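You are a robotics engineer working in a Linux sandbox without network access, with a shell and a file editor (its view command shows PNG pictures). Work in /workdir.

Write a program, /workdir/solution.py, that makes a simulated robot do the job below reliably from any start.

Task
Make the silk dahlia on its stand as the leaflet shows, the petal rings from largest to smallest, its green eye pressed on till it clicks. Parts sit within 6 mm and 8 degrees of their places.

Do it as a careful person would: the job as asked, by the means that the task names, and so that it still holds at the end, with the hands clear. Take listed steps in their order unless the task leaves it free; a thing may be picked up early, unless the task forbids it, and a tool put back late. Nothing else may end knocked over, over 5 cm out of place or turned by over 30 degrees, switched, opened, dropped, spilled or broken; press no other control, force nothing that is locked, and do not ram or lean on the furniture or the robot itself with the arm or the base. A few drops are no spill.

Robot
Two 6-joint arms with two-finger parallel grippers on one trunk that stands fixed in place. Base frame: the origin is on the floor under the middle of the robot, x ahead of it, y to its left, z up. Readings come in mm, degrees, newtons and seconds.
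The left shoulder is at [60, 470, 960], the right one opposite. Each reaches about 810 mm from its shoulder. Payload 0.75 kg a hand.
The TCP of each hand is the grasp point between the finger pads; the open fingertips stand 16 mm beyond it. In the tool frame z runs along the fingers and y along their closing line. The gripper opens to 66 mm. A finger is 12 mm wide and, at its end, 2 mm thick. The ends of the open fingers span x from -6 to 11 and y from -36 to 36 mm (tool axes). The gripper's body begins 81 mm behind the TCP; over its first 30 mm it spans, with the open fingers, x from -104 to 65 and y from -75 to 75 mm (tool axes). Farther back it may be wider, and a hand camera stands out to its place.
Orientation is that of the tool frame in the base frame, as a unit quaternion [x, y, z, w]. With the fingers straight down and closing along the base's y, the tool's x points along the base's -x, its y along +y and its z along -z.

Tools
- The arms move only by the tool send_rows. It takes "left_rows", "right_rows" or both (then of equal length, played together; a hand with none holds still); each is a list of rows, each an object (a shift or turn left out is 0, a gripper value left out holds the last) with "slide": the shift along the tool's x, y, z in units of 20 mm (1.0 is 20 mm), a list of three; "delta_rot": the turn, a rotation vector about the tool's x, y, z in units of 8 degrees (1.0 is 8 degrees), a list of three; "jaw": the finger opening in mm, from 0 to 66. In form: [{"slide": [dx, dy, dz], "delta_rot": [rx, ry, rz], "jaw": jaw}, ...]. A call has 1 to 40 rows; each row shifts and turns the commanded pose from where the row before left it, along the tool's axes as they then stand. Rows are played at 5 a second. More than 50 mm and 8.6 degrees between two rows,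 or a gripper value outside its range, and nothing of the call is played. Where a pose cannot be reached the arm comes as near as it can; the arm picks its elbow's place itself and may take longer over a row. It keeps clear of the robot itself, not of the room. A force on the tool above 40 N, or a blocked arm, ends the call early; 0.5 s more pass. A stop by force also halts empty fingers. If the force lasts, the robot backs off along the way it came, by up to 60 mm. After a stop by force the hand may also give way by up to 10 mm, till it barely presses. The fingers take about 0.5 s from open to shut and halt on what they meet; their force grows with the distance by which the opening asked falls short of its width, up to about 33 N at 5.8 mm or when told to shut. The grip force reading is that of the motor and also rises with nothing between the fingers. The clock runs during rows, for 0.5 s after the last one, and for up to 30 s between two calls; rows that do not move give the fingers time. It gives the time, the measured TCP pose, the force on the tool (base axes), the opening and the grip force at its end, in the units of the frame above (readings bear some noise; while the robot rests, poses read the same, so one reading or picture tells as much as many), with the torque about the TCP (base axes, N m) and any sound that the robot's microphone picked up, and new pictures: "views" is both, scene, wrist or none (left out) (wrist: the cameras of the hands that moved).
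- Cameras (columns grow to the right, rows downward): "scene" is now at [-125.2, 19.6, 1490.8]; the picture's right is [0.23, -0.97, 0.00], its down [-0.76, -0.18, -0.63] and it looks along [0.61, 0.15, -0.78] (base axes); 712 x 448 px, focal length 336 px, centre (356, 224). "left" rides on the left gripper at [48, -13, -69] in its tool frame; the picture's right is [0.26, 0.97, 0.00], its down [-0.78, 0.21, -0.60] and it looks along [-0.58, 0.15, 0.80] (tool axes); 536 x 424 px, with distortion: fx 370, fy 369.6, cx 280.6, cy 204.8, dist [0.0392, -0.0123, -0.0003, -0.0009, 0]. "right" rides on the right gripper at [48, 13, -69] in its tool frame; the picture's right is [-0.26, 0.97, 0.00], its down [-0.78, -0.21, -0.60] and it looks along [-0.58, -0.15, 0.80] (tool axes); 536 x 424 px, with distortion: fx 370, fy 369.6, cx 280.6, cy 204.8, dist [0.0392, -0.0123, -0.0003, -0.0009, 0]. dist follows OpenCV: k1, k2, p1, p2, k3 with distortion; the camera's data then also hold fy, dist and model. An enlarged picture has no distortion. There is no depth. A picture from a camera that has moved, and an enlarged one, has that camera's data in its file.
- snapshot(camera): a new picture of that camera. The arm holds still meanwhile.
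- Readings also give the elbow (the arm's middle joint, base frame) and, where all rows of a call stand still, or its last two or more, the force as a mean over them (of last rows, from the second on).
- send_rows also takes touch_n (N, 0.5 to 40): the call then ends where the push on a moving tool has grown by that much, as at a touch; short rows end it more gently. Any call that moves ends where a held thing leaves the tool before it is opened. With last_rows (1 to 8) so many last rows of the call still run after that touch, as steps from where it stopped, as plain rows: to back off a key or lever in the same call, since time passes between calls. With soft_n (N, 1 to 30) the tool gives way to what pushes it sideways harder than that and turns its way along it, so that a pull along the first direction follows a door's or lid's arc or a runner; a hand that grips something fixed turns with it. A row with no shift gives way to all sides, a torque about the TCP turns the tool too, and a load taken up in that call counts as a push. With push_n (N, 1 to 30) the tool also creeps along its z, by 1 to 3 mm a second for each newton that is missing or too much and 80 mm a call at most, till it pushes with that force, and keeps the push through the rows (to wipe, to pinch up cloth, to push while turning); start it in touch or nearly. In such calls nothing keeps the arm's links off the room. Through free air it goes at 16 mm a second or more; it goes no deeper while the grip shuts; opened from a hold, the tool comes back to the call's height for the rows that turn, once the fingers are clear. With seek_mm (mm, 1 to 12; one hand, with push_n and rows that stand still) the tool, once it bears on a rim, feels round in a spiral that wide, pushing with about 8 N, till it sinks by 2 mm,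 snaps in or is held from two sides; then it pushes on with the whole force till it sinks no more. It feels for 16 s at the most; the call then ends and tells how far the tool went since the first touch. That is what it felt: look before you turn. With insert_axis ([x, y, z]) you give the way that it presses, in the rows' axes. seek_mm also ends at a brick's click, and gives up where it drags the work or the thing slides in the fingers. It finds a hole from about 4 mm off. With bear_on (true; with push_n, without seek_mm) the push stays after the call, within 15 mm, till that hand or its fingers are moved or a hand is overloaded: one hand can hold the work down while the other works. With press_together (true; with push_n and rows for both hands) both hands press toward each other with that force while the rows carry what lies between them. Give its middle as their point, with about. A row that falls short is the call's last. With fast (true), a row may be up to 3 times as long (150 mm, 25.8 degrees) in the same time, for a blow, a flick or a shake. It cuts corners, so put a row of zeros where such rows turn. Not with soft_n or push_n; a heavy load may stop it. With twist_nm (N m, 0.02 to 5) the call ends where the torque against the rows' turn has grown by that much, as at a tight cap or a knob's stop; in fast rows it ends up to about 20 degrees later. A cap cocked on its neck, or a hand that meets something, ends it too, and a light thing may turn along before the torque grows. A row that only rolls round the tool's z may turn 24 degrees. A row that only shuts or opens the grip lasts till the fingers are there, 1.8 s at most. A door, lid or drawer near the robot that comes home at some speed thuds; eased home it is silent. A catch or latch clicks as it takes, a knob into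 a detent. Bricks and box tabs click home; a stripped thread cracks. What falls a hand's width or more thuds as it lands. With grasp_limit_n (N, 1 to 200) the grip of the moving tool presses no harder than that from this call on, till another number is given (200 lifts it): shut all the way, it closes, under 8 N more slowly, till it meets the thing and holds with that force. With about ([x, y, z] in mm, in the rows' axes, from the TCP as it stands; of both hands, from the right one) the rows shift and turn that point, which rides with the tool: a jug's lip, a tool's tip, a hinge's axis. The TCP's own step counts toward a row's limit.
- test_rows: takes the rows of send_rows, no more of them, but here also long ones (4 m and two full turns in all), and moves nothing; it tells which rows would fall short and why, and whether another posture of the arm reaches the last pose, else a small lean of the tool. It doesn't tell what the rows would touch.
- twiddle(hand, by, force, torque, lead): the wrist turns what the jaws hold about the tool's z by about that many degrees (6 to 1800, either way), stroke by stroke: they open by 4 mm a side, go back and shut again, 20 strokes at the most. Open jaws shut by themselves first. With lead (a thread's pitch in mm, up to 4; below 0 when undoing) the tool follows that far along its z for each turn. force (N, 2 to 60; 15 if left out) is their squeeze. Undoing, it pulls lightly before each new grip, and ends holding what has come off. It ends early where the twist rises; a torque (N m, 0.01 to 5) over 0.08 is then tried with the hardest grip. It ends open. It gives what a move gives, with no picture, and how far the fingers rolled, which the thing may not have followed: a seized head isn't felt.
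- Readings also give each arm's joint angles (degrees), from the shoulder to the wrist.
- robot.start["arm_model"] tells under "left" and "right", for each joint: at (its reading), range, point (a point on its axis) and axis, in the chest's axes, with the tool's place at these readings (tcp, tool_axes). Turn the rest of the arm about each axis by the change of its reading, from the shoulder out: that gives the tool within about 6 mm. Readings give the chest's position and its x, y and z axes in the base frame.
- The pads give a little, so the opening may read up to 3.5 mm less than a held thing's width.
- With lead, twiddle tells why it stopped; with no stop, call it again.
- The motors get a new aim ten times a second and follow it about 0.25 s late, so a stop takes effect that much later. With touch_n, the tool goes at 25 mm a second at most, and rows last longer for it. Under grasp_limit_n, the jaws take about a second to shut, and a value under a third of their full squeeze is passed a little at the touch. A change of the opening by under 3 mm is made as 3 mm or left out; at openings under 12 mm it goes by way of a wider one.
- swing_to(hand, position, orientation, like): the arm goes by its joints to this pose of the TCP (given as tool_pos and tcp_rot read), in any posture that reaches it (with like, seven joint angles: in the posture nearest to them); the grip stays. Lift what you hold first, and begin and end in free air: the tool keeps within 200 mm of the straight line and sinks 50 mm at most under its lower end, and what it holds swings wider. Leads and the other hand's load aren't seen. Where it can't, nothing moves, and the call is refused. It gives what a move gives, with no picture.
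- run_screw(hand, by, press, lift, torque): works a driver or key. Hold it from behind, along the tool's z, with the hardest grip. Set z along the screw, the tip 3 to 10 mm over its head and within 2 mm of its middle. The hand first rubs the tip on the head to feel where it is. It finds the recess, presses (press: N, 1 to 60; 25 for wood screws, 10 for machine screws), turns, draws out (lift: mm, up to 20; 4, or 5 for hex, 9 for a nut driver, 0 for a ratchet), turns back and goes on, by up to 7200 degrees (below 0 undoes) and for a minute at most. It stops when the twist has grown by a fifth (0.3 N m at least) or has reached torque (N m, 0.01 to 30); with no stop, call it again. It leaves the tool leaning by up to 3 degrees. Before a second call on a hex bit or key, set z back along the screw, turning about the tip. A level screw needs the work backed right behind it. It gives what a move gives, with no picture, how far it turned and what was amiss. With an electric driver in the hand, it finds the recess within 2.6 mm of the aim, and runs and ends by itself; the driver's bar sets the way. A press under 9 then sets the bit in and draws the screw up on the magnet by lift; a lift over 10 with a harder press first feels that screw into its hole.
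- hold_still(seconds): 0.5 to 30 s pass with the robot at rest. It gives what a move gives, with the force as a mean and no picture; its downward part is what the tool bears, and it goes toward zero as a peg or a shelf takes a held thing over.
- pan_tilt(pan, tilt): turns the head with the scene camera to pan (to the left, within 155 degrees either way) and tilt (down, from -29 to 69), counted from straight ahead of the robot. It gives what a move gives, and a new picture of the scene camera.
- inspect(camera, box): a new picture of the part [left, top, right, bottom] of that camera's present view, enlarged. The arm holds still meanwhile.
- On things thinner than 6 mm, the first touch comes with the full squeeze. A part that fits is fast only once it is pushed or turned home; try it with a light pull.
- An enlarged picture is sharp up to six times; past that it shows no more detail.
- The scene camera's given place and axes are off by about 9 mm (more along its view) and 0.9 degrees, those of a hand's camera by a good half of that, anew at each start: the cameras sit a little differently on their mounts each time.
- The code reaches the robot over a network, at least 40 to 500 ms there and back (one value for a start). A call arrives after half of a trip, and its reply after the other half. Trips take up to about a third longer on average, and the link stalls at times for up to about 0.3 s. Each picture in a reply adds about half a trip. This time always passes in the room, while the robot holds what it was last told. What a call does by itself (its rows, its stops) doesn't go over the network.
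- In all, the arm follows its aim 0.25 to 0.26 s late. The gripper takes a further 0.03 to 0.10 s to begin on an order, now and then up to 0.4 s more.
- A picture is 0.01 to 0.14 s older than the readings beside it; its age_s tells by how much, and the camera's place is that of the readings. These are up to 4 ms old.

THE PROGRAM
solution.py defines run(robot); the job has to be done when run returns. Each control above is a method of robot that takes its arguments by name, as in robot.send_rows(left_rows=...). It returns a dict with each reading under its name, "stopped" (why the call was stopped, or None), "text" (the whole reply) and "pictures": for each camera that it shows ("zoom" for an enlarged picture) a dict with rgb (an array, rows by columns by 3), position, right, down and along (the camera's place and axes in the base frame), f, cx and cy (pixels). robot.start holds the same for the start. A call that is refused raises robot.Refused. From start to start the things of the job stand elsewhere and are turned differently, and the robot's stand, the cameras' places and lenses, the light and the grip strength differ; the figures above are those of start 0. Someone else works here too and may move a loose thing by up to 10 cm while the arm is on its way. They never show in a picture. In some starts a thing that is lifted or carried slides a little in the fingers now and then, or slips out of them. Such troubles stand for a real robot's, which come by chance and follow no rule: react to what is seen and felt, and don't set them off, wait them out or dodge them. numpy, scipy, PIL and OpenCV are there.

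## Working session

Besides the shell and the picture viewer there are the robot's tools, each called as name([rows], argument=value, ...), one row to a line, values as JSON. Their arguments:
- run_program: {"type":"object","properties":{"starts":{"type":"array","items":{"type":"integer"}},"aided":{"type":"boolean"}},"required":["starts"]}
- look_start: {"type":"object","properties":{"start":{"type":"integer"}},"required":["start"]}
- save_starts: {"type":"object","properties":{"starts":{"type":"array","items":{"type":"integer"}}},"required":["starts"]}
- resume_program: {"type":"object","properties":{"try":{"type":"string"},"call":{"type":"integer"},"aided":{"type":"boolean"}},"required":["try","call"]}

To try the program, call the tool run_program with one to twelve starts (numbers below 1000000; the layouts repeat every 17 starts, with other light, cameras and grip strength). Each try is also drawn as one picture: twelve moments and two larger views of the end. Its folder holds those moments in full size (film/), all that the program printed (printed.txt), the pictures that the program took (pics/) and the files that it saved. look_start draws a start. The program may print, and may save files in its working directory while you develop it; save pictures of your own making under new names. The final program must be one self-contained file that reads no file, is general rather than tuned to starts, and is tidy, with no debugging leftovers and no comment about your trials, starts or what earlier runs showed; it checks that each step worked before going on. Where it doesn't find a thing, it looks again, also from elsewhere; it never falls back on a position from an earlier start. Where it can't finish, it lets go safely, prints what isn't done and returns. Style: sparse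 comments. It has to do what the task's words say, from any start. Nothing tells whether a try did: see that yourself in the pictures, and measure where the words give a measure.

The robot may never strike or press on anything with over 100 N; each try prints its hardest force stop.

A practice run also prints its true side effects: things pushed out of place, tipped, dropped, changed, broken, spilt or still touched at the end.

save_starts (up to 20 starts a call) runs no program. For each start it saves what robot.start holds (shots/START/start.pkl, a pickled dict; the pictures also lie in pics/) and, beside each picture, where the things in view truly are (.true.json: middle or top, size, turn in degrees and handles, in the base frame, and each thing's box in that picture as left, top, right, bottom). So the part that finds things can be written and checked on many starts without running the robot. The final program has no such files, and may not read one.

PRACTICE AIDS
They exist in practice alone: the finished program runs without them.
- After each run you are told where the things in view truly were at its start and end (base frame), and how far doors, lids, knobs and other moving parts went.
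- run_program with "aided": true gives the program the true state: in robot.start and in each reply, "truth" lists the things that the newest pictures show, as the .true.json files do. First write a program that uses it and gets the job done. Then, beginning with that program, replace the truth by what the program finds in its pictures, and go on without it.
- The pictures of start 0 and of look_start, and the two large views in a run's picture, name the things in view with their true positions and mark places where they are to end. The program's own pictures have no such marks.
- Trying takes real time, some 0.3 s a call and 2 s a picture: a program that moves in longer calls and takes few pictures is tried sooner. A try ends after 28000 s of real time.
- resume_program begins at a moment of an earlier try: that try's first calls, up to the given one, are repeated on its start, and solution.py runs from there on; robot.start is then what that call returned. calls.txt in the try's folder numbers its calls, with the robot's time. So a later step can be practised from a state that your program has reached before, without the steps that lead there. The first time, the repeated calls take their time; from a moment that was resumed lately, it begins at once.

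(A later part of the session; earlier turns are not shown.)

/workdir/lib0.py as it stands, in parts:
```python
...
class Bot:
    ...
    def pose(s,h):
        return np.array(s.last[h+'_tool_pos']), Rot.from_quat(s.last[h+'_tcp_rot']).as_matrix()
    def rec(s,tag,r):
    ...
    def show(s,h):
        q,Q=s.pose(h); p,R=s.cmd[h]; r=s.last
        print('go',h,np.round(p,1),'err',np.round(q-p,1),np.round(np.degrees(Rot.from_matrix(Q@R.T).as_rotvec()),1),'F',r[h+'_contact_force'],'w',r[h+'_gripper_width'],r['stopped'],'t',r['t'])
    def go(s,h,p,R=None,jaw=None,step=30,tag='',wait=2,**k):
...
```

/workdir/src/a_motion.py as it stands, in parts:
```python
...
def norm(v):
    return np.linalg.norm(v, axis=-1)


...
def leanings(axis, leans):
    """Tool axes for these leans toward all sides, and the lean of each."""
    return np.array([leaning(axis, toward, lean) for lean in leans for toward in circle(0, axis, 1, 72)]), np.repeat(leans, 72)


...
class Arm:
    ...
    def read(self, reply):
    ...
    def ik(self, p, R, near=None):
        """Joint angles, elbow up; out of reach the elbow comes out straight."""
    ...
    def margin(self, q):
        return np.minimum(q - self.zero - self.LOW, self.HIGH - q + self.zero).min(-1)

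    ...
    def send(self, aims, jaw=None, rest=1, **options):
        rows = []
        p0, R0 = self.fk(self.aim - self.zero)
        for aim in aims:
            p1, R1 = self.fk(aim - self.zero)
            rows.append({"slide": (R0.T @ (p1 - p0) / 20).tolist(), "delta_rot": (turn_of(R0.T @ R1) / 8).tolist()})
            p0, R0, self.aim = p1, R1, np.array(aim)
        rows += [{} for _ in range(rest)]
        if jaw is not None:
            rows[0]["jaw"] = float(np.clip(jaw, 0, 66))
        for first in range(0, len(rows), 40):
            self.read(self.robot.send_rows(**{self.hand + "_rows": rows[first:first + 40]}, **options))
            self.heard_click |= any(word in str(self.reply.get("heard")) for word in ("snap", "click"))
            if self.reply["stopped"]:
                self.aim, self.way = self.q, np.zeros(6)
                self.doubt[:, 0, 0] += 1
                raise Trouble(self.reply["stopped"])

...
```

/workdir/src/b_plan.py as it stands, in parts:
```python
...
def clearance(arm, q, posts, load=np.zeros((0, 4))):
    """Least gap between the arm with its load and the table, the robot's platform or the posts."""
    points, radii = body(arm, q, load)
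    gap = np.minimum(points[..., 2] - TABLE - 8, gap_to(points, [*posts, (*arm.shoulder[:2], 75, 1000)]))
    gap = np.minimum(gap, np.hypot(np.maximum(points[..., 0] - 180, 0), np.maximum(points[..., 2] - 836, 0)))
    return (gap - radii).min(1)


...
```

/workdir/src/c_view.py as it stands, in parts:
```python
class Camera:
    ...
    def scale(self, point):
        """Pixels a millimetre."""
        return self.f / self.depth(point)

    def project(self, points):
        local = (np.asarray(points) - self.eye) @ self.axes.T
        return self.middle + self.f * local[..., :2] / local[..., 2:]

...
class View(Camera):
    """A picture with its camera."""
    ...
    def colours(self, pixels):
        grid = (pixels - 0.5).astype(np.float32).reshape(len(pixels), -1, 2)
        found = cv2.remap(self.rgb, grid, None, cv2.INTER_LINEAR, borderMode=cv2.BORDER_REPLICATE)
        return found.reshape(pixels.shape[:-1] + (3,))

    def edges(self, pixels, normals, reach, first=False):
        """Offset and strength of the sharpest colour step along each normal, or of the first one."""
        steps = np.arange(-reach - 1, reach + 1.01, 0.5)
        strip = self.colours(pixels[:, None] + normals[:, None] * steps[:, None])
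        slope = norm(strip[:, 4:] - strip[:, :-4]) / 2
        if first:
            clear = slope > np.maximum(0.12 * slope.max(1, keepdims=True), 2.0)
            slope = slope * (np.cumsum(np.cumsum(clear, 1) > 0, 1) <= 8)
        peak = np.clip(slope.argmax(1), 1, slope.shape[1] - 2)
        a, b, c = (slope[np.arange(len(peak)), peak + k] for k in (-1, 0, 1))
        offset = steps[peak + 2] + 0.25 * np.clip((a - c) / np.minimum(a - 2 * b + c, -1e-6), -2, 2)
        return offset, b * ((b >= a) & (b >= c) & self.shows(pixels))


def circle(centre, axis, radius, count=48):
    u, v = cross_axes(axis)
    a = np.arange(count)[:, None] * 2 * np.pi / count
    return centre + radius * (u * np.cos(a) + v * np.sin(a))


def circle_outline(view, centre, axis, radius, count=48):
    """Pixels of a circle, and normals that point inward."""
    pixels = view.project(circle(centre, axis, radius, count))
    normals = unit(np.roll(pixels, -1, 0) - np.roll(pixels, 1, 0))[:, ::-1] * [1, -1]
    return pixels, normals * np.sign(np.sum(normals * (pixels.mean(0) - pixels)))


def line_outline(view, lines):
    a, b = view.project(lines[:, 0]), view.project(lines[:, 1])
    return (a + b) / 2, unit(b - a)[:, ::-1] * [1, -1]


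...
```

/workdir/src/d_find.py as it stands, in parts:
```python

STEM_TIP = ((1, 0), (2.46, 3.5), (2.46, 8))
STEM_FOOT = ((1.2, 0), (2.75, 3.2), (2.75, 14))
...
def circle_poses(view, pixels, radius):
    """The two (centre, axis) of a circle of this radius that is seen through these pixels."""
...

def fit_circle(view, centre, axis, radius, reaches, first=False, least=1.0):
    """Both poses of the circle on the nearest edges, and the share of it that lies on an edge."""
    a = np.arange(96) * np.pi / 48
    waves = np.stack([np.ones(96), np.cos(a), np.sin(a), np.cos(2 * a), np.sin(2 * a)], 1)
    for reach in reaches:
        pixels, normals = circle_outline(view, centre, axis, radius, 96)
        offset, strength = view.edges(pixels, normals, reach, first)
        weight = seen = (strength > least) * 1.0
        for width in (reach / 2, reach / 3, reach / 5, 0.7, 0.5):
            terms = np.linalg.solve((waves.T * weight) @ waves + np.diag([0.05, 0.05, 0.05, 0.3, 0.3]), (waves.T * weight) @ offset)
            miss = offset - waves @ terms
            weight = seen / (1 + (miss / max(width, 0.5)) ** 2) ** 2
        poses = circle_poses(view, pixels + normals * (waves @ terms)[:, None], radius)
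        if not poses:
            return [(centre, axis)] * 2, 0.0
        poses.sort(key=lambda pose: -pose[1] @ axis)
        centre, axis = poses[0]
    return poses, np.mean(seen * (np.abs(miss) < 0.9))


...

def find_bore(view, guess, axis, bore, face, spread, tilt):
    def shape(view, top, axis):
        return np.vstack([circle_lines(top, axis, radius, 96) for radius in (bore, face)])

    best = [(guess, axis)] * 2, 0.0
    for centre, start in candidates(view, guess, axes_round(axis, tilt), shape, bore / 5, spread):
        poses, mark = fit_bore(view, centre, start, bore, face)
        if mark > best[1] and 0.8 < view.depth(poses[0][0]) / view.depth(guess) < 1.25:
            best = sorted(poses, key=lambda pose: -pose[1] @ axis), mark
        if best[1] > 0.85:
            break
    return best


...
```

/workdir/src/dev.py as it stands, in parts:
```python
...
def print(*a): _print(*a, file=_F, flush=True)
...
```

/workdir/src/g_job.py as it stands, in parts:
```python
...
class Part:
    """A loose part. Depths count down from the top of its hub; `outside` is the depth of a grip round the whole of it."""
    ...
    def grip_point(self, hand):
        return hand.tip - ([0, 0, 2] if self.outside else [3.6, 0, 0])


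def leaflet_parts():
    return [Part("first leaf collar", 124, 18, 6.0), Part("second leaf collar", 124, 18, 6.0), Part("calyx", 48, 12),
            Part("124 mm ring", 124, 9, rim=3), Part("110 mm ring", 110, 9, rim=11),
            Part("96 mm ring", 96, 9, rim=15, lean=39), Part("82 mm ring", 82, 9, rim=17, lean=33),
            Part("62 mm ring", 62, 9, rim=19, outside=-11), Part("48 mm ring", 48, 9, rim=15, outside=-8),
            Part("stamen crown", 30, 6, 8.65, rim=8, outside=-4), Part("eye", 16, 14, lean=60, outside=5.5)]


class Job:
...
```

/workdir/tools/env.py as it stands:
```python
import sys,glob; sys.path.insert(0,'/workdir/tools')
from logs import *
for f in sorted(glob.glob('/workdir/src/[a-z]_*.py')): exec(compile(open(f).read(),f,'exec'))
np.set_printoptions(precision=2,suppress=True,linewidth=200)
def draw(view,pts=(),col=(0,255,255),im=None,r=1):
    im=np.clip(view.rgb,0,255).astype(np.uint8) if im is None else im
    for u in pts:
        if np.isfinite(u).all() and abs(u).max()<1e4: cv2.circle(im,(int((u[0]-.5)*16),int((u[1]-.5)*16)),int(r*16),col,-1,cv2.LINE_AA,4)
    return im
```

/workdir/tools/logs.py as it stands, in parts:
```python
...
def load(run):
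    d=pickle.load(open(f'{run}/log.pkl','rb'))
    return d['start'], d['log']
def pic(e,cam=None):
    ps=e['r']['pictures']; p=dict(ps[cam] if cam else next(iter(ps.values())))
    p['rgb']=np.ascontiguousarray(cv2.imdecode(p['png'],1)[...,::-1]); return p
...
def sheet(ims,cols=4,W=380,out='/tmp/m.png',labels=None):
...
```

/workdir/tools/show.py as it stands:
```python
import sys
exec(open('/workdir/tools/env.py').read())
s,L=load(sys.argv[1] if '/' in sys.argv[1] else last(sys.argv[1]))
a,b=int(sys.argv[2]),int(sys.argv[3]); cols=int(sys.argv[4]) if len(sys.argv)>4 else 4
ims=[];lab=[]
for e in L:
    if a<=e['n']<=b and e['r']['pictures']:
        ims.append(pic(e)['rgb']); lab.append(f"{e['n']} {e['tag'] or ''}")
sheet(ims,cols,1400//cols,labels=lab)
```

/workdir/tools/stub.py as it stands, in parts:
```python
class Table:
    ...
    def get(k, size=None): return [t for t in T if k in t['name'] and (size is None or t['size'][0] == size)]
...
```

```bash
cd /workdir; sed -n '/first leaf/,$p' runs/039_start30/notes.txt | head -32 | cut -c1-150; cat > tools/tr.py <<'E'
# tr.py RUN from to name [hand]: truth of a thing with the hand's readings
import sys; sys.path.insert(0,'/workdir/tools')
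from logs import *
s,L=load(sys.argv[1]); a,b=int(sys.argv[2]),int(sys.argv[3]); name=sys.argv[4]; size=int(sys.argv[5]) if len(sys.argv)>5 else None
for e in L[a-1:b]:
    r=e['r']; h='left' if 'left_rows' in e['args'] else 'right'
    T=[(t['centre'],t.get('tilt')) for t in r.get('truth',[]) if name in t['name'] and (size is None or t['size'][0]==size)]
    if e['call']=='send_rows': print(e['n'],h[0],r[h+'_tool_pos'],'w',r[h+'_gripper_width'],r[h+'_grasp_force'],r[h+'_contact_force'],r.get('heard') or '',*[str(t).replace('.0','') for t in T])
    else: print(e['n'],e['call'],*[str(t).replace('.0','') for t in T])
E
python3 tools/tr.py runs/039_start30 322 333 collar;python3 tools/tr.py runs/039_start30 360 368 collar; python3 tools/show.py runs/039_start30 312 440 8
```

```text
== put_on ['first leaf collar']
  [316]    view [2.75 3.18 1.99] tilt 0 20 mark 1.00
  [319]    view [2.02 3.33 1.37] tilt 0 71 mark 1.00
  [330] at [-0.88  0.05  0.05] up -0.5 [-2.8 -1.2  2.2] True tilt 0 lean 29
  [331] TROUBLE the first leaf collar is not in the fingers
  [351]    view [2.67 3.39 1.95] tilt 0 19 mark 1.00
  [354]    view [2.14 3.17 1.24] tilt 0 70 mark 1.00
  [363] at [-0.63 -0.98  0.62] up -0.8 [0.5 0.8 0.7] True tilt 0 lean 26
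  [367] in hand [ 1.79  0.05 15.69] moved 4.8 turned 1.3 lean 26.7 side 0.5 mark 0.00 11.2
  [367] TROUBLE the first leaf collar sits badly in the fingers
  [372] set down first leaf collar [ 540.   -470.    747.27] tilt 10
  [389] SURVEY first leaf collar [ 463. -190.  766.] [539.0, -474.0, 749.0] 0
  [394]    view [ 2.04  4.23 14.53] tilt 23 27 mark 0.45
  [397]    view [ 4.28  3.61 -6.05] tilt 0 64 mark 0.96
  [400]    view [ 4.72  3.29 -6.18] tilt 0 45 mark 1.00
  [411] at [-1.24  0.32  3.79] up -4.0 [-5.3 -0.8  1.5] True tilt 0 lean 20
  [412] TROUBLE the first leaf collar is not in the fingers
  [432]    view [ 4.85  3.66 -5.71] tilt 1 21 mark 1.00
  [435]    view [ 2.07  4.16 -1.79] tilt 7 57 mark 0.60
  [438] TROUBLE the first leaf collar has moved
  [458]    view [ 1.72  4.63 16.81] tilt 25 27 mark 0.46
  [461]    view [ 4.28  3.7  -5.92] tilt 0 63 mark 1.00
  [464]    view [ 4.74  3.22 -5.96] tilt 0 46 mark 1.00
  [477] at [-0.37  0.31  0.21] up -0.4 [-3.3 -0.3  2.2] True tilt 0 lean 29
  [478] TROUBLE the first leaf collar is not in the fingers
  [498]    view [ 4.6   3.58 -5.7 ] tilt 1 20 mark 1.00
  [501]    view [ 4.45  3.69 -6.24] tilt 0 61 mark 0.98
  [504] TROUBLE the first leaf collar has moved
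Traceback (most recent call last):
  File "solution.py", line 1421, in run
    _run(SPY)
    ~~~~^^^^^
322 inspect ([463, -190, 757], 0) ([579, -160, 751], 49)
323 r [471.1, -194.3, 798.5] w 22.1 0.1 [-2.7, -1.5, 1.3]  ([463, -190, 757], 0) ([579, -160, 751], 49)
324 r [471.4, -194.1, 798.2] w 22.1 0.1 [2.0, 1.2, 1.4]  ([463, -190, 757], 0) ([579, -160, 751], 49)
325 r [469.9, -196.2, 798.0] w 22.1 0.1 [-5.6, -1.6, 0.7]  ([463, -190, 757], 0) ([579, -160, 751], 49)
326 r [470.3, -194.5, 798.9] w 22.1 0.0 [-3.7, -1.3, 1.3]  ([463, -190, 757], 0) ([579, -160, 751], 49)
327 r [470.4, -194.4, 798.8] w 22.1 0.0 [-3.3, -0.6, 1.2]  ([463, -190, 757], 0) ([579, -160, 751], 49)
328 r [470.9, -194.0, 798.3] w 22.1 0.1 [-1.8, 0.1, 1.0]  ([463, -190, 757], 0) ([579, -160, 751], 49)
329 r [471.9, -193.9, 796.6] w 22.1 0.1 [-1.0, 0.3, 1.2]  ([463, -190, 757], 0) ([579, -160, 751], 49)
330 r [471.3, -195.1, 791.8] w 22.1 0.1 [-2.8, -1.2, 2.2]  ([463, -190, 757], 0) ([579, -160, 751], 49)
331 r [471.1, -195.1, 791.6] w 0.0 16.1 [-3.4, -1.6, 1.1]  ([463, -190, 757], 0) ([579, -160, 751], 49)
332 l [264.6, 468.1, 1096.8] w 59.8 0.1 [1.3, -0.4, 0.0]  ([463, -190, 757], 0) ([579, -160, 751], 49)
333 l [264.6, 468.1, 1096.8] w 59.8 0.1 [-0.3, 0.1, -0.2]  ([463, -190, 757], 0) ([579, -160, 751], 49)
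360 r [463.9, -186.3, 789.9] w 21.1 0.0 [0.8, 1.2, 2.5]  ([463, -190, 757], 0) ([579, -160, 751], 49)
361 r [462.5, -187.6, 783.7] w 21.1 0.1 [-3.7, -3.6, 0.7]  ([463, -190, 757], 0) ([579, -160, 751], 49)
362 r [462.8, -187.7, 783.5] w 21.1 0.1 [-3.6, -3.4, 0.9]  ([463, -190, 757], 0) ([579, -160, 751], 49)
363 r [464.7, -186.5, 780.8] w 21.1 0.0 [0.5, 0.8, 0.7]  ([463, -190, 757], 0) ([579, -160, 751], 49)
364 r [464.9, -186.6, 780.7] w 11.2 14.1 [-2.4, -1.9, 0.8]  ([463, -191, 757], 2) ([579, -160, 751], 49)
365 inspect ([463, -191, 757], 2) ([579, -160, 751], 49)
366 inspect ([463, -191, 757], 2) ([579, -160, 751], 49)
367 inspect ([463, -191, 757], 2) ([579, -160, 751], 49)
368 l [268.5, 468.3, 1098.1] w 59.8 0.1 [0.6, -0.2, 0.1]  ([463, -191, 757], 2) ([579, -160, 751], 49)
```

View /tmp/m.png

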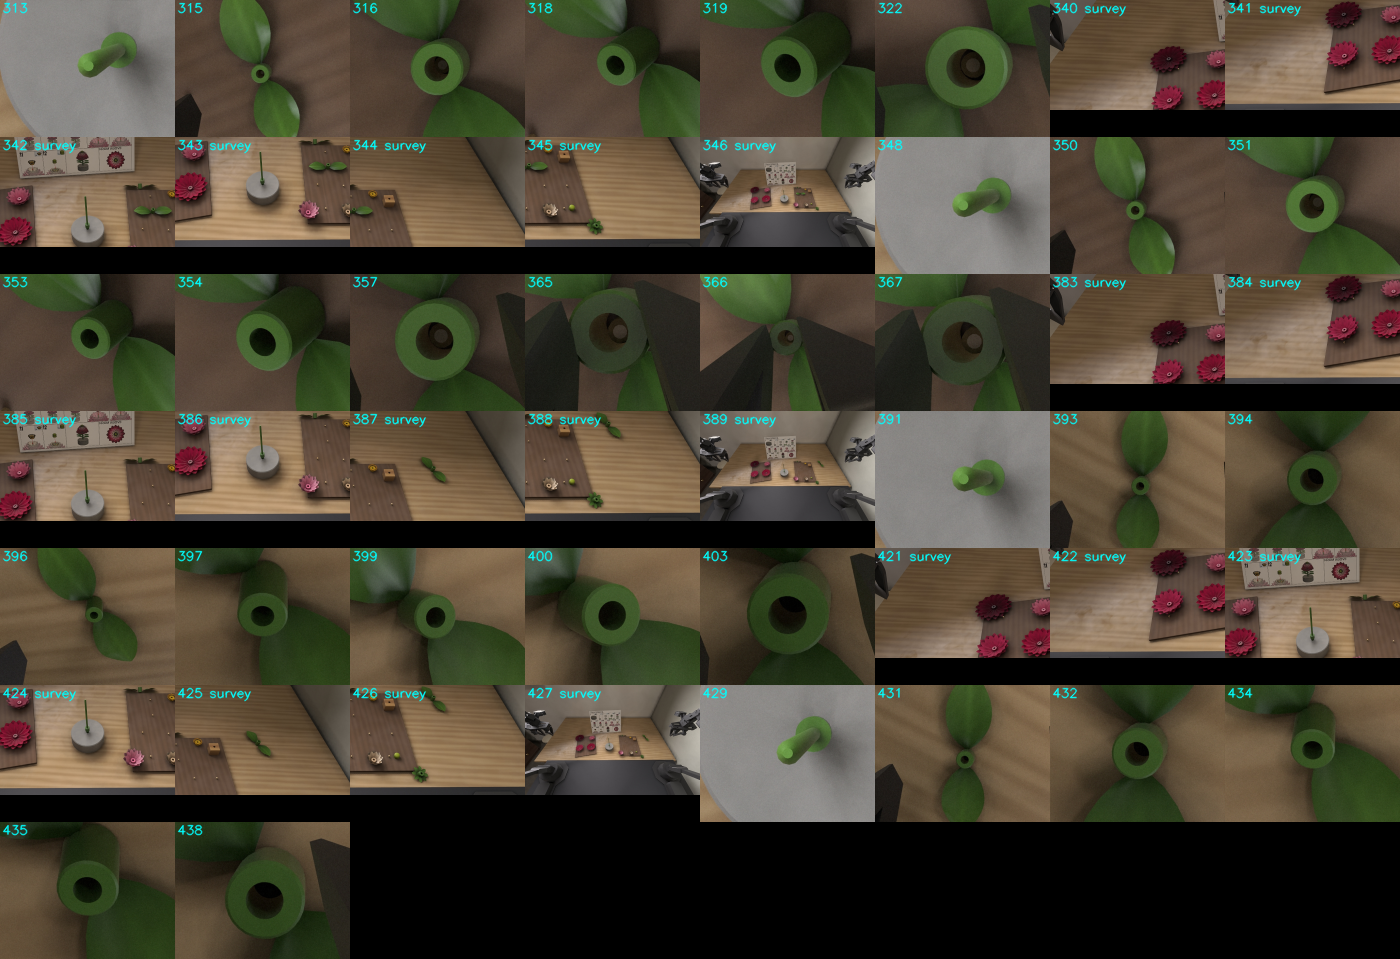

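```bash
cd /workdir; cat > tools/bores.py <<'E'
exec(open('/workdir/tools/env.py').read())
def dataset(pattern):
    D=[]
    for run in sorted(glob.glob(pattern)):
        s,L=load(run)
        for e in L:
            for eye,axes,a,out in e.get('bore',[]):
                D.append(dict(run=run,n=e['n'],e=e,eye=eye,axes=axes,a=a,out=out))
    return D
def view_of(d):
    v=View(pic(d['e'])); v.eye,v.axes=d['eye'],d['axes']; return v
def show(d,out,gain=True):
    v=view_of(d); im=np.clip(v.rgb*(min(2.5,130/v.rgb.mean()) if gain else 1),0,255).astype(np.uint8)
    (top,axis),_=out[0]
    draw(v,v.project(circle(top,axis,d['a'][2],24)),im=im,r=1.5); draw(v,v.project(circle(top,axis,d['a'][3],24)),(255,255,0),im=im,r=1.5)
    c=np.clip(v.project(d['a'][0] if out[1]==0 else top),0,v.size).astype(int); h=int(min(210,v.scale(top)*9.5))
    return cv2.getRectSubPix(im,(2*h,2*h),tuple(map(float,c)))
E
cat > /tmp/a.py <<'E'
exec(open('/workdir/tools/bores.py').read())
D=dataset('runs/039_*')
m=np.array([d['out'][1] for d in D]); print(len(D),np.histogram(m,[0,.2,.4,.6,.8,.9,1.01])[0])
B=[d for d in D if d['out'][1]<.62 and d['a'][4]<=6]
print(len(B))
B=B[:48]
sheet([show(d,d['out']) for d in B],8,185,labels=[f"{d['run'][-2:]}:{d['n']} {d['out'][1]:.2f}" for d in B])
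E
python3 /tmp/a.py
```

```text
821 [  8  13  22  95  69 614]
48
```

View /tmp/m.png

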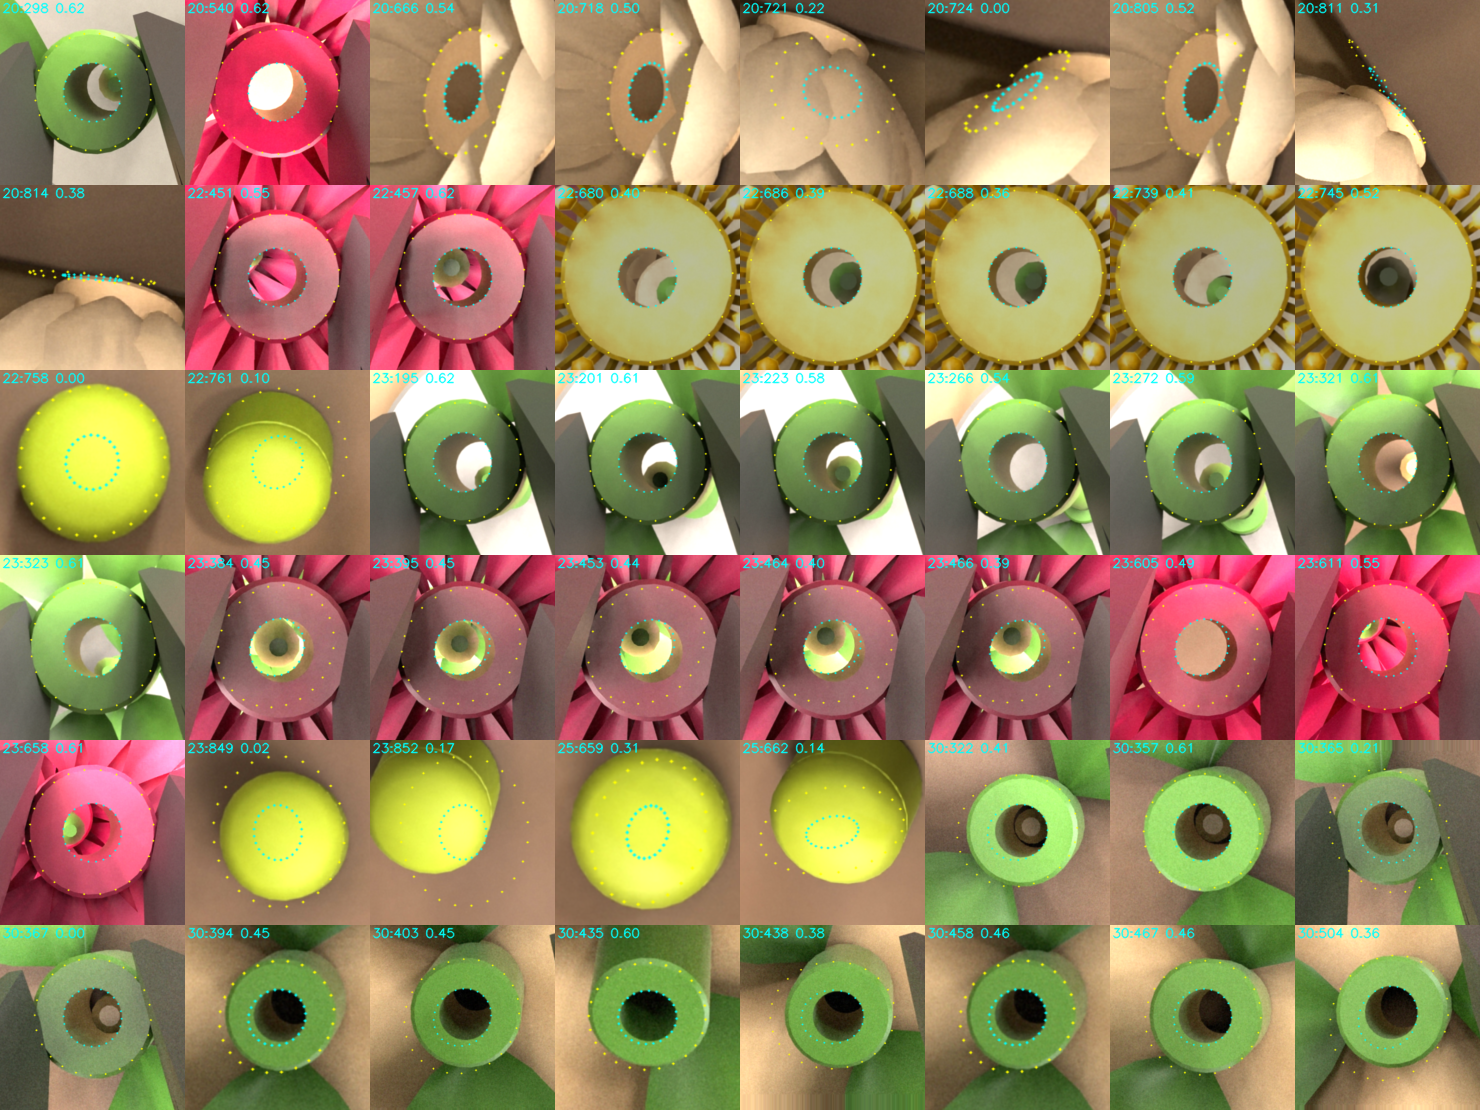

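```bash
cd /workdir; cat > /tmp/nb.py <<'E'
def first_edges(view, centre, axis, start, end):
    """Going from one radius of a plain face to another, the radius at which its colour first changes, all round."""
    radii = np.linspace(start, end, int(abs(end - start) * view.scale(centre) * 2) + 8)
    pixels = view.project(centre + circle(0, axis, 1, RAYS)[:, None] * radii[:, None])
    strip = ndimage.gaussian_filter(np.sqrt(view.colours(pixels) + 8), (1.5, 1.5, 0), mode=("wrap", "nearest", "nearest"))
    slope = norm(np.gradient(strip, axis=1))
    least = np.maximum(K1 * np.median(slope[:, :len(radii) // 4]) + K2, K3 * slope.max(1, keepdims=True))
    ridge = (slope == ndimage.maximum_filter1d(slope, 9, 1)) & (slope > least)
    peak = ridge[:, 1:-1].argmax(1) + 1
    a, b, c = (slope[np.arange(RAYS), peak + k] for k in (-1, 0, 1))
    found = start + (peak + 0.5 * (a - c) / np.minimum(a - 2 * b + c, -1e-9)) * (radii[1] - start)
    return np.where(ridge[:, 1:-1].any(1), found, np.inf)

RAYS=192; K1,K2,K3=3.0,0.008,0.04

def smooth_round(radii, width):
    """The ellipse that most of the radii lie on."""
    a = np.arange(RAYS) * 2 * np.pi / RAYS
    waves = np.stack([np.ones(RAYS), np.cos(a), np.sin(a), np.cos(2 * a), np.sin(2 * a)], 1)
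    seen = np.nonzero(np.isfinite(radii))[0]
    if len(seen) < RAYS / 4:
        return None
    picks = np.random.default_rng(0).choice(seen, (150, 5))
    stiff = np.diag([0, 0, 0, 1, 1]) * 1e-3 + np.eye(5) * 1e-9
    A = waves[picks]
    fits = np.linalg.solve(A.swapaxes(1, 2) @ A + stiff, A.swapaxes(1, 2) @ radii[picks][..., None])[..., 0]
    waves, found = waves[seen], radii[seen]
    terms = fits[np.argmax(np.sum(1 / (1 + ((fits @ waves.T - found) / width) ** 2), 1))]
    for _ in range(4):
        weight = 1 / (1 + ((waves @ terms - found) / width) ** 2) ** 2
        terms = np.linalg.solve((waves.T * weight) @ waves + stiff, (waves.T * weight) @ found)
    return np.stack([np.ones(RAYS), np.cos(a), np.sin(a), np.cos(2 * a), np.sin(2 * a)], 1) @ terms


def fit_bore(view, centre, axis, bore, face):
    """Both poses of a bore's rim in a flat, plain face, and a mark up to 1."""
    middle = (bore + face) / 2
    for _ in range(3):
        pixel = 1 / view.scale(centre)
        found = first_edges(view, centre, axis, min(middle, bore + 1.6), bore - 1.3)
        radii = smooth_round(found, 0.7 * pixel)
        poses = [] if radii is None or np.abs(radii - bore).max() > 1.6 else circle_poses(view, view.project(centre + circle(0, axis, 1, RAYS) * radii[:, None]), bore)
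        if not poses:
            return [(centre, axis)] * 2, 0.0
        poses.sort(key=lambda pose: -pose[1] @ axis)
        centre, axis = poses[0]
    share = np.mean(np.abs(found - radii) < 1.0 * pixel)
    outer = first_edges(view, centre, axis, middle, face + 1.2)
    global LAST
    LAST = share, np.mean(np.abs(outer - face) < 0.3 + pixel), np.median(outer)
    return poses, share * min(1, 0.4 + LAST[1])
E
cat > /tmp/a.py <<'E'
exec(open('/workdir/tools/bores.py').read())
exec(open('/tmp/nb.py').read())
import time,pickle
D=[d for d in dataset('runs/039_*') if d['a'][2]==3.0]
t=time.time()
for d in D:
    LAST=None
    d['new']=find_bore(view_of(d),*d['a']); d['last']=LAST
print(len(D),time.time()-t)
m=np.array([[d['out'][1],d['new'][1]] for d in D]); print(np.histogram(m[:,0],[0,.2,.4,.6,.8,.9,1.01])[0],np.histogram(m[:,1],[0,.2,.4,.6,.8,.9,1.01])[0])
dist=np.array([norm(d['out'][0][0][0]-d['new'][0][0][0]) for d in D]); g=(m[:,0]>.85)&np.array([d['a'][4]<=6 for d in D])
print(np.percentile(dist[g],[50,90,99,100]))
for f in (6.0,6.4,8.65): print(f,np.percentile([d['last'][2] for d in D if d['a'][3]==f and d['new'][1]>.85 and d['a'][4]<=6],[10,50,90]))
B=[d for d,x in zip(D,dist) if (d['new'][1]<.7 or d['out'][1]<.5)]
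print(len(B)); B=B[:56]
sheet([show(d,d['new']) for d in B],8,175,labels=[f"{d['run'][-2:]}:{d['n']} {d['out'][1]:.2f}>{d['new'][1]:.2f}" for d in B])
E
python3 /tmp/a.py
```

```text
811 181.7411012649536
[  3  12  22  95  69 610] [  8   0   4  25 103 671]
[0.59 1.18 1.83 1.94]
6.0 [5.89 5.92 5.97]
6.4 [6.38 6.43 6.49]
8.65 [8.51 8.57 8.63]
37
```

View /tmp/m.png

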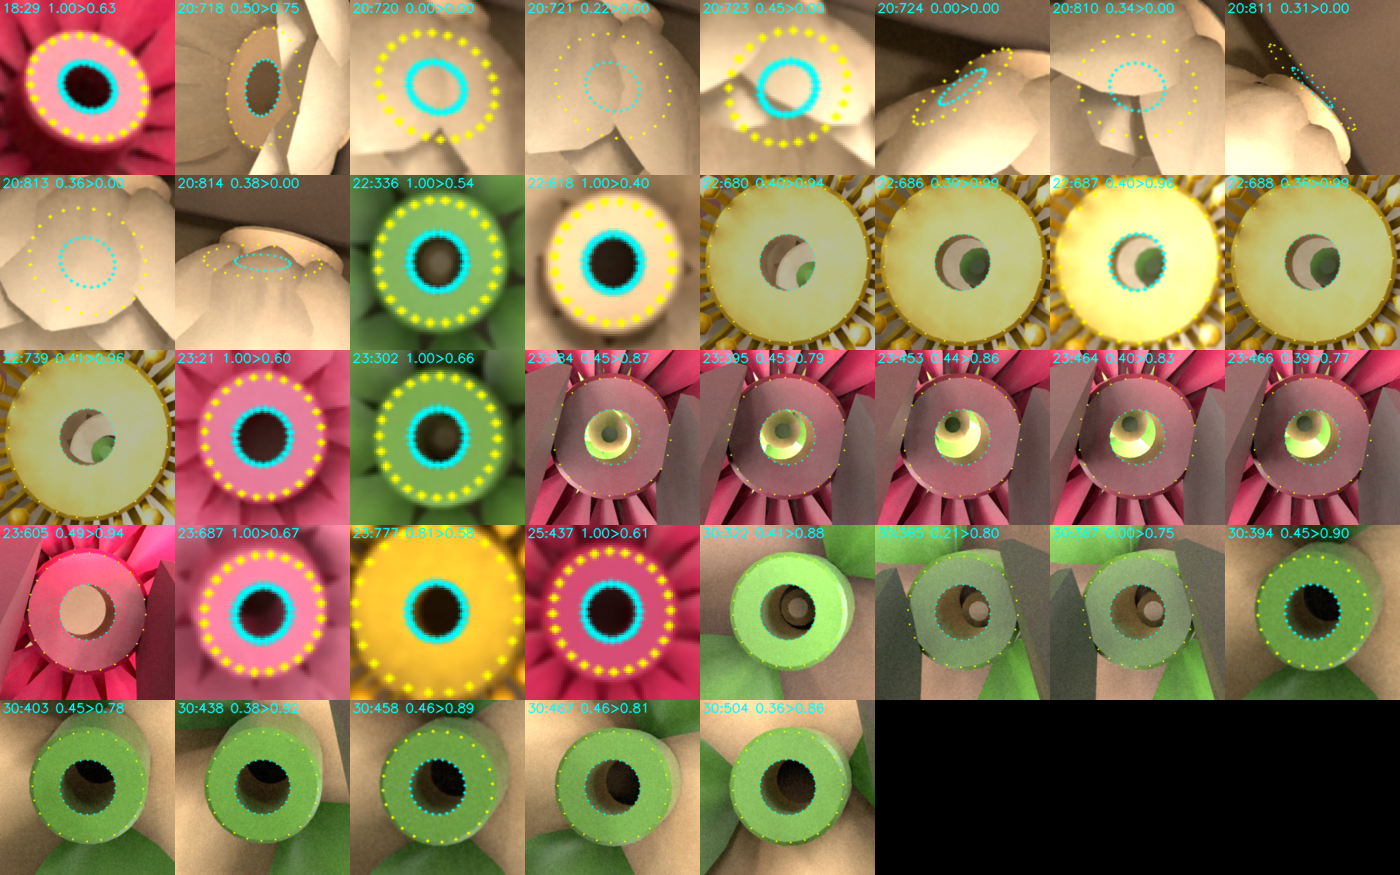

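```bash
cd /workdir; python3 - <<'E'
s=open('src/d_find.py').read()
a=s.index('def fit_circle('); b=s.index('def find_bore(')
s=s[:a]+'''def first_edges(view, centre, axis, start, end):
    """Going from one radius of a plain face to another, the radius at which its colour first changes, all round."""
    radii = np.linspace(start, end, int(abs(end - start) * view.scale(centre) * 2) + 8)
    strip = view.colours(view.project(centre + circle(0, axis, 1, RAYS)[:, None] * radii[:, None]))
    slope = norm(np.gradient(ndimage.gaussian_filter(strip, (1.5, 1.5, 0), mode=("wrap", "nearest", "nearest")), axis=1))
    most, grain = slope.max(1, keepdims=True), np.median(slope[:, :len(radii) // 4])
    ridge = (slope == ndimage.maximum_filter1d(slope, 9, 1)) & (slope > np.clip(3 * grain + 0.12, 0.03 * most, 0.7 * most))
    peak = ridge[:, 1:-1].argmax(1) + 1
    a, b, c = (slope[np.arange(RAYS), peak + k] for k in (-1, 0, 1))
    found = start + (peak + 0.5 * (a - c) / np.minimum(a - 2 * b + c, -1e-9)) * (radii[1] - start)
    return np.where(ridge[:, 1:-1].any(1), found, 0)


def rounded(radii, width):
    """The radii of the ellipse that most of these lie on."""
    a = np.arange(RAYS) * 2 * np.pi / RAYS
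    waves = np.stack([np.ones(RAYS), np.cos(a), np.sin(a), np.cos(2 * a), np.sin(2 * a)], 1)
    picks = (np.arange(RAYS)[:, None, None] + np.arange(5) * np.array([[RAYS // 5], [RAYS // 8]])).reshape(-1, 5) % RAYS
    fits = np.linalg.solve(waves[picks], radii[picks][..., None])[..., 0] @ waves.T
    fit = fits[np.argmax(np.sum((radii > 0) / (1 + ((fits - radii) / width) ** 2), 1))]
    for _ in range(4):
        weight = 1 / (1 + ((fit - radii) / width) ** 2)
        fit = waves @ np.linalg.lstsq(waves * weight[:, None], radii * weight, rcond=None)[0]
    return fit


def fit_bore(view, centre, axis, bore, face):
    """Both poses of a bore's rim in a flat, plain face, and a mark up to 1."""
    for _ in range(3):
        pixel = 1 / view.scale(centre)
        found = first_edges(view, centre, axis, bore + 1.6, bore - 1.3)
        radii = rounded(found, 0.7 * pixel)
        rim = view.project(centre + circle(0, axis, 1, RAYS) * radii[:, None])
        poses = circle_poses(view, rim, bore) if np.abs(radii - bore).max() < 1.6 else []
        if not poses:
            return [(centre, axis)] * 2, 0.0
        poses.sort(key=lambda pose: -pose[1] @ axis)
        centre, axis = poses[0]
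    outer = first_edges(view, centre, axis, (bore + face) / 2, face + 1.2)
    global LAST; LAST = np.median(outer)
    return poses, np.mean(np.abs(found - radii) < pixel) * min(1, 0.4 + np.mean(np.abs(outer - face) < 0.3 + pixel))


'''+s[b:]
s=s.replace('STEM_TIP = ','RAYS = 192\nSTEM_TIP = ',1)
open('src/d_find.py','w').write(s)
s=open('src/c_view.py').read()
s=s.replace('''    def edges(self, pixels, normals, reach, first=False):
        """Offset and strength of the sharpest colour step along each normal, or of the first one."""''','''    def edges(self, pixels, normals, reach):
        """Offset and strength of the sharpest colour step along each normal."""''')
a=s.index('        if first:'); b=s.index('        peak = ')
s=s[:a]+s[b:]
a=s.index('def circle_outline'); b=s.index('def line_outline')
s=s[:a]+s[b:]
open('src/c_view.py','w').write(s)
E
sed -i "s/^exec(open('\/tmp\/nb.py').read())//; s/d\['last'\]\[2\]/d['last']/" /tmp/a.py; sed -i "s/ if d\['a'\]\[2\]==3.0\]/][::2]/" /tmp/a.py; python3 /tmp/a.py
```

```text
411 105.38837957382202
[  4   6  12  43  37 309] [  6   1   0  22  64 318]
[0.03 0.09 0.14 0.17]
6.0 [5.88 5.91 5.93]
6.4 [6.36 6.4  6.44]
8.65 [8.48 8.55 8.59]
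21
```

View /tmp/m.png

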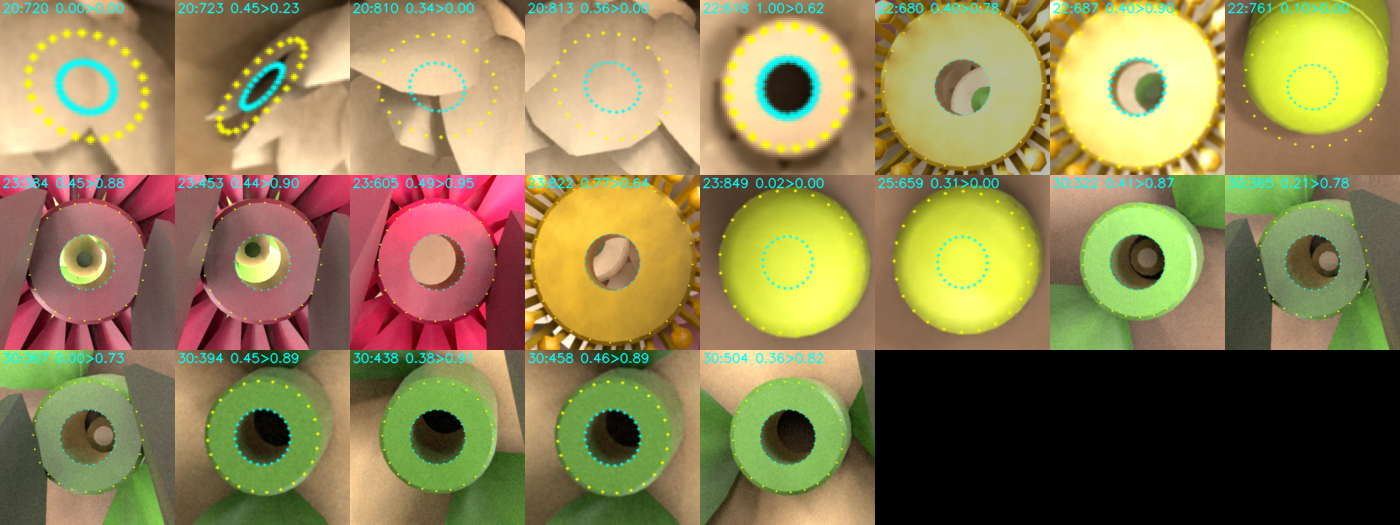

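```bash
cd /workdir; python3 - <<'E'
import sys; sys.path.insert(0,'tools'); from sub import sub
sub('d_find.py','''    global LAST; LAST = np.median(outer)
''','')
sub('g_job.py','''Part("first leaf collar", 124, 18, 6.0), Part("second leaf collar", 124, 18, 6.0)''','''Part("first leaf collar", 124, 18, 5.9), Part("second leaf collar", 124, 18, 5.9)''')
sub('g_job.py','30, 6, 8.65','30, 6, 8.55')
E
sed -n '/48 mm/,$p' runs/039_start20/notes.txt | head -8; cat > /tmp/a.py <<'E'
exec(open('/workdir/tools/bores.py').read())
s,L=load('runs/039_start20')
for e in L[655:670]:
    for b in e.get('bore',[]): print(e['n'],[(p[0],p[1]) for p in b[3][0]],b[3][1])
class Rb: start=s
note=print
j=Job(Rb); h=j.hands[1]
print(h.shoulder,h.links)
top,axis=L[665]['bore'][0][3][0][0]
for part in (j.parts[8],):
  for axis in [p[1] for p in L[665]['bore'][0][3][0]]:
    R,leans=leanings(axis,np.arange(-60,61,10))
    grip=top-axis*part.depth; pt=part.grip_point(h)
    q=h.ik(grip-R@pt,R); g=clearance(h,q,[]); m=h.margin(q)
    q2=h.ik(grip+axis*40-R@pt,R); m2=h.margin(q2)
    print('axis',axis)
    for l in np.unique(leans):
        k=leans==l; print(l,'reach',(m[k]>0).sum(),'reach2',((m[k]>0)&(m2[k]>0)).sum(),'clear',(g[k]>3).sum(),'both',((m[k]>0)&(g[k]>3)&(q[k,4]>12)).sum(),'all',((m[k]>0)&(m2[k]>0)&(g[k]>3)&(q[k,4]>12)).sum())
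E
python3 /tmp/a.py;  python3 tools/show.py runs/039_start20 655 670 5
```

```text
== put_on ['48 mm ring']
  [666]    view [ 0.22 -4.28  2.64] tilt 46 61 mark 0.54
  [669]    view [ 1.02 -4.17  0.23] tilt 15 45 mark 1.00
  [669] TROUBLE a place is out of the right hand's reach
  [692]    view [ 0.39 -4.05  0.27] tilt 45 61 mark 0.76
  [695]    view [ 0.92 -4.24  0.21] tilt 14 45 mark 1.00
  [695] TROUBLE a place is out of the right hand's reach
  [718]    view [-0.4  -4.57  7.16] tilt 44 57 mark 0.50
665 [(array([ 626.46, -335.11,  756.85]), array([ 0.71, -0.01,  0.71])), (array([ 626.41, -335.11,  756.84]), array([-0.86, -0.06,  0.51]))] 0.8185763888888888
666 [(array([ 626.22, -335.28,  759.64]), array([ 0.72, -0.01,  0.7 ])), (array([ 626.17, -335.28,  759.63]), array([-0.87, -0.07,  0.49]))] 0.5379774305555556
668 [(array([ 626.94, -335.14,  756.93]), array([-0.18, -0.17,  0.97])), (array([ 626.99, -335.13,  756.92]), array([ 0.71, -0.  ,  0.7 ]))] 1.0
669 [(array([ 627.02, -335.17,  757.23]), array([-0.18, -0.17,  0.97])), (array([ 627.07, -335.16,  757.21]), array([ 0.71, -0.01,  0.7 ]))] 1.0
[  59.8 -469.9  960.2] [305.82 299.98 199.73]
axis [ 0.72 -0.01  0.7 ]
-60 reach 18 reach2 14 clear 39 both 18 all 14
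-50 reach 12 reach2 0 clear 47 both 12 all 0
-40 reach 0 reach2 0 clear 54 both 0 all 0
-30 reach 0 reach2 0 clear 62 both 0 all 0
-20 reach 0 reach2 0 clear 72 both 0 all 0
-10 reach 0 reach2 0 clear 72 both 0 all 0
0 reach 0 reach2 0 clear 72 both 0 all 0
10 reach 0 reach2 0 clear 72 both 0 all 0
20 reach 0 reach2 0 clear 55 both 0 all 0
30 reach 0 reach2 0 clear 48 both 0 all 0
40 reach 0 reach2 0 clear 42 both 0 all 0
50 reach 11 reach2 2 clear 38 both 11 all 2
60 reach 15 reach2 12 clear 32 both 15 all 12
axis [-0.87 -0.07  0.49]
-60 reach 10 reach2 10 clear 26 both 1 all 1
-50 reach 41 reach2 41 clear 28 both 20 all 20
-40 reach 57 reach2 57 clear 28 both 23 all 23
-30 reach 59 reach2 59 clear 28 both 26 all 26
-20 reach 57 reach2 57 clear 28 both 18 all 18
-10 reach 39 reach2 39 clear 16 both 9 all 9
0 reach 68 reach2 68 clear 3 both 3 all 3
10 reach 42 reach2 41 clear 26 both 16 all 15
20 reach 62 reach2 62 clear 28 both 18 all 18
30 reach 66 reach2 66 clear 28 both 28 all 28
40 reach 60 reach2 60 clear 28 both 28 all 28
50 reach 46 reach2 46 clear 26 both 26 all 26
60 reach 30 reach2 30 clear 26 both 22 all 22
```

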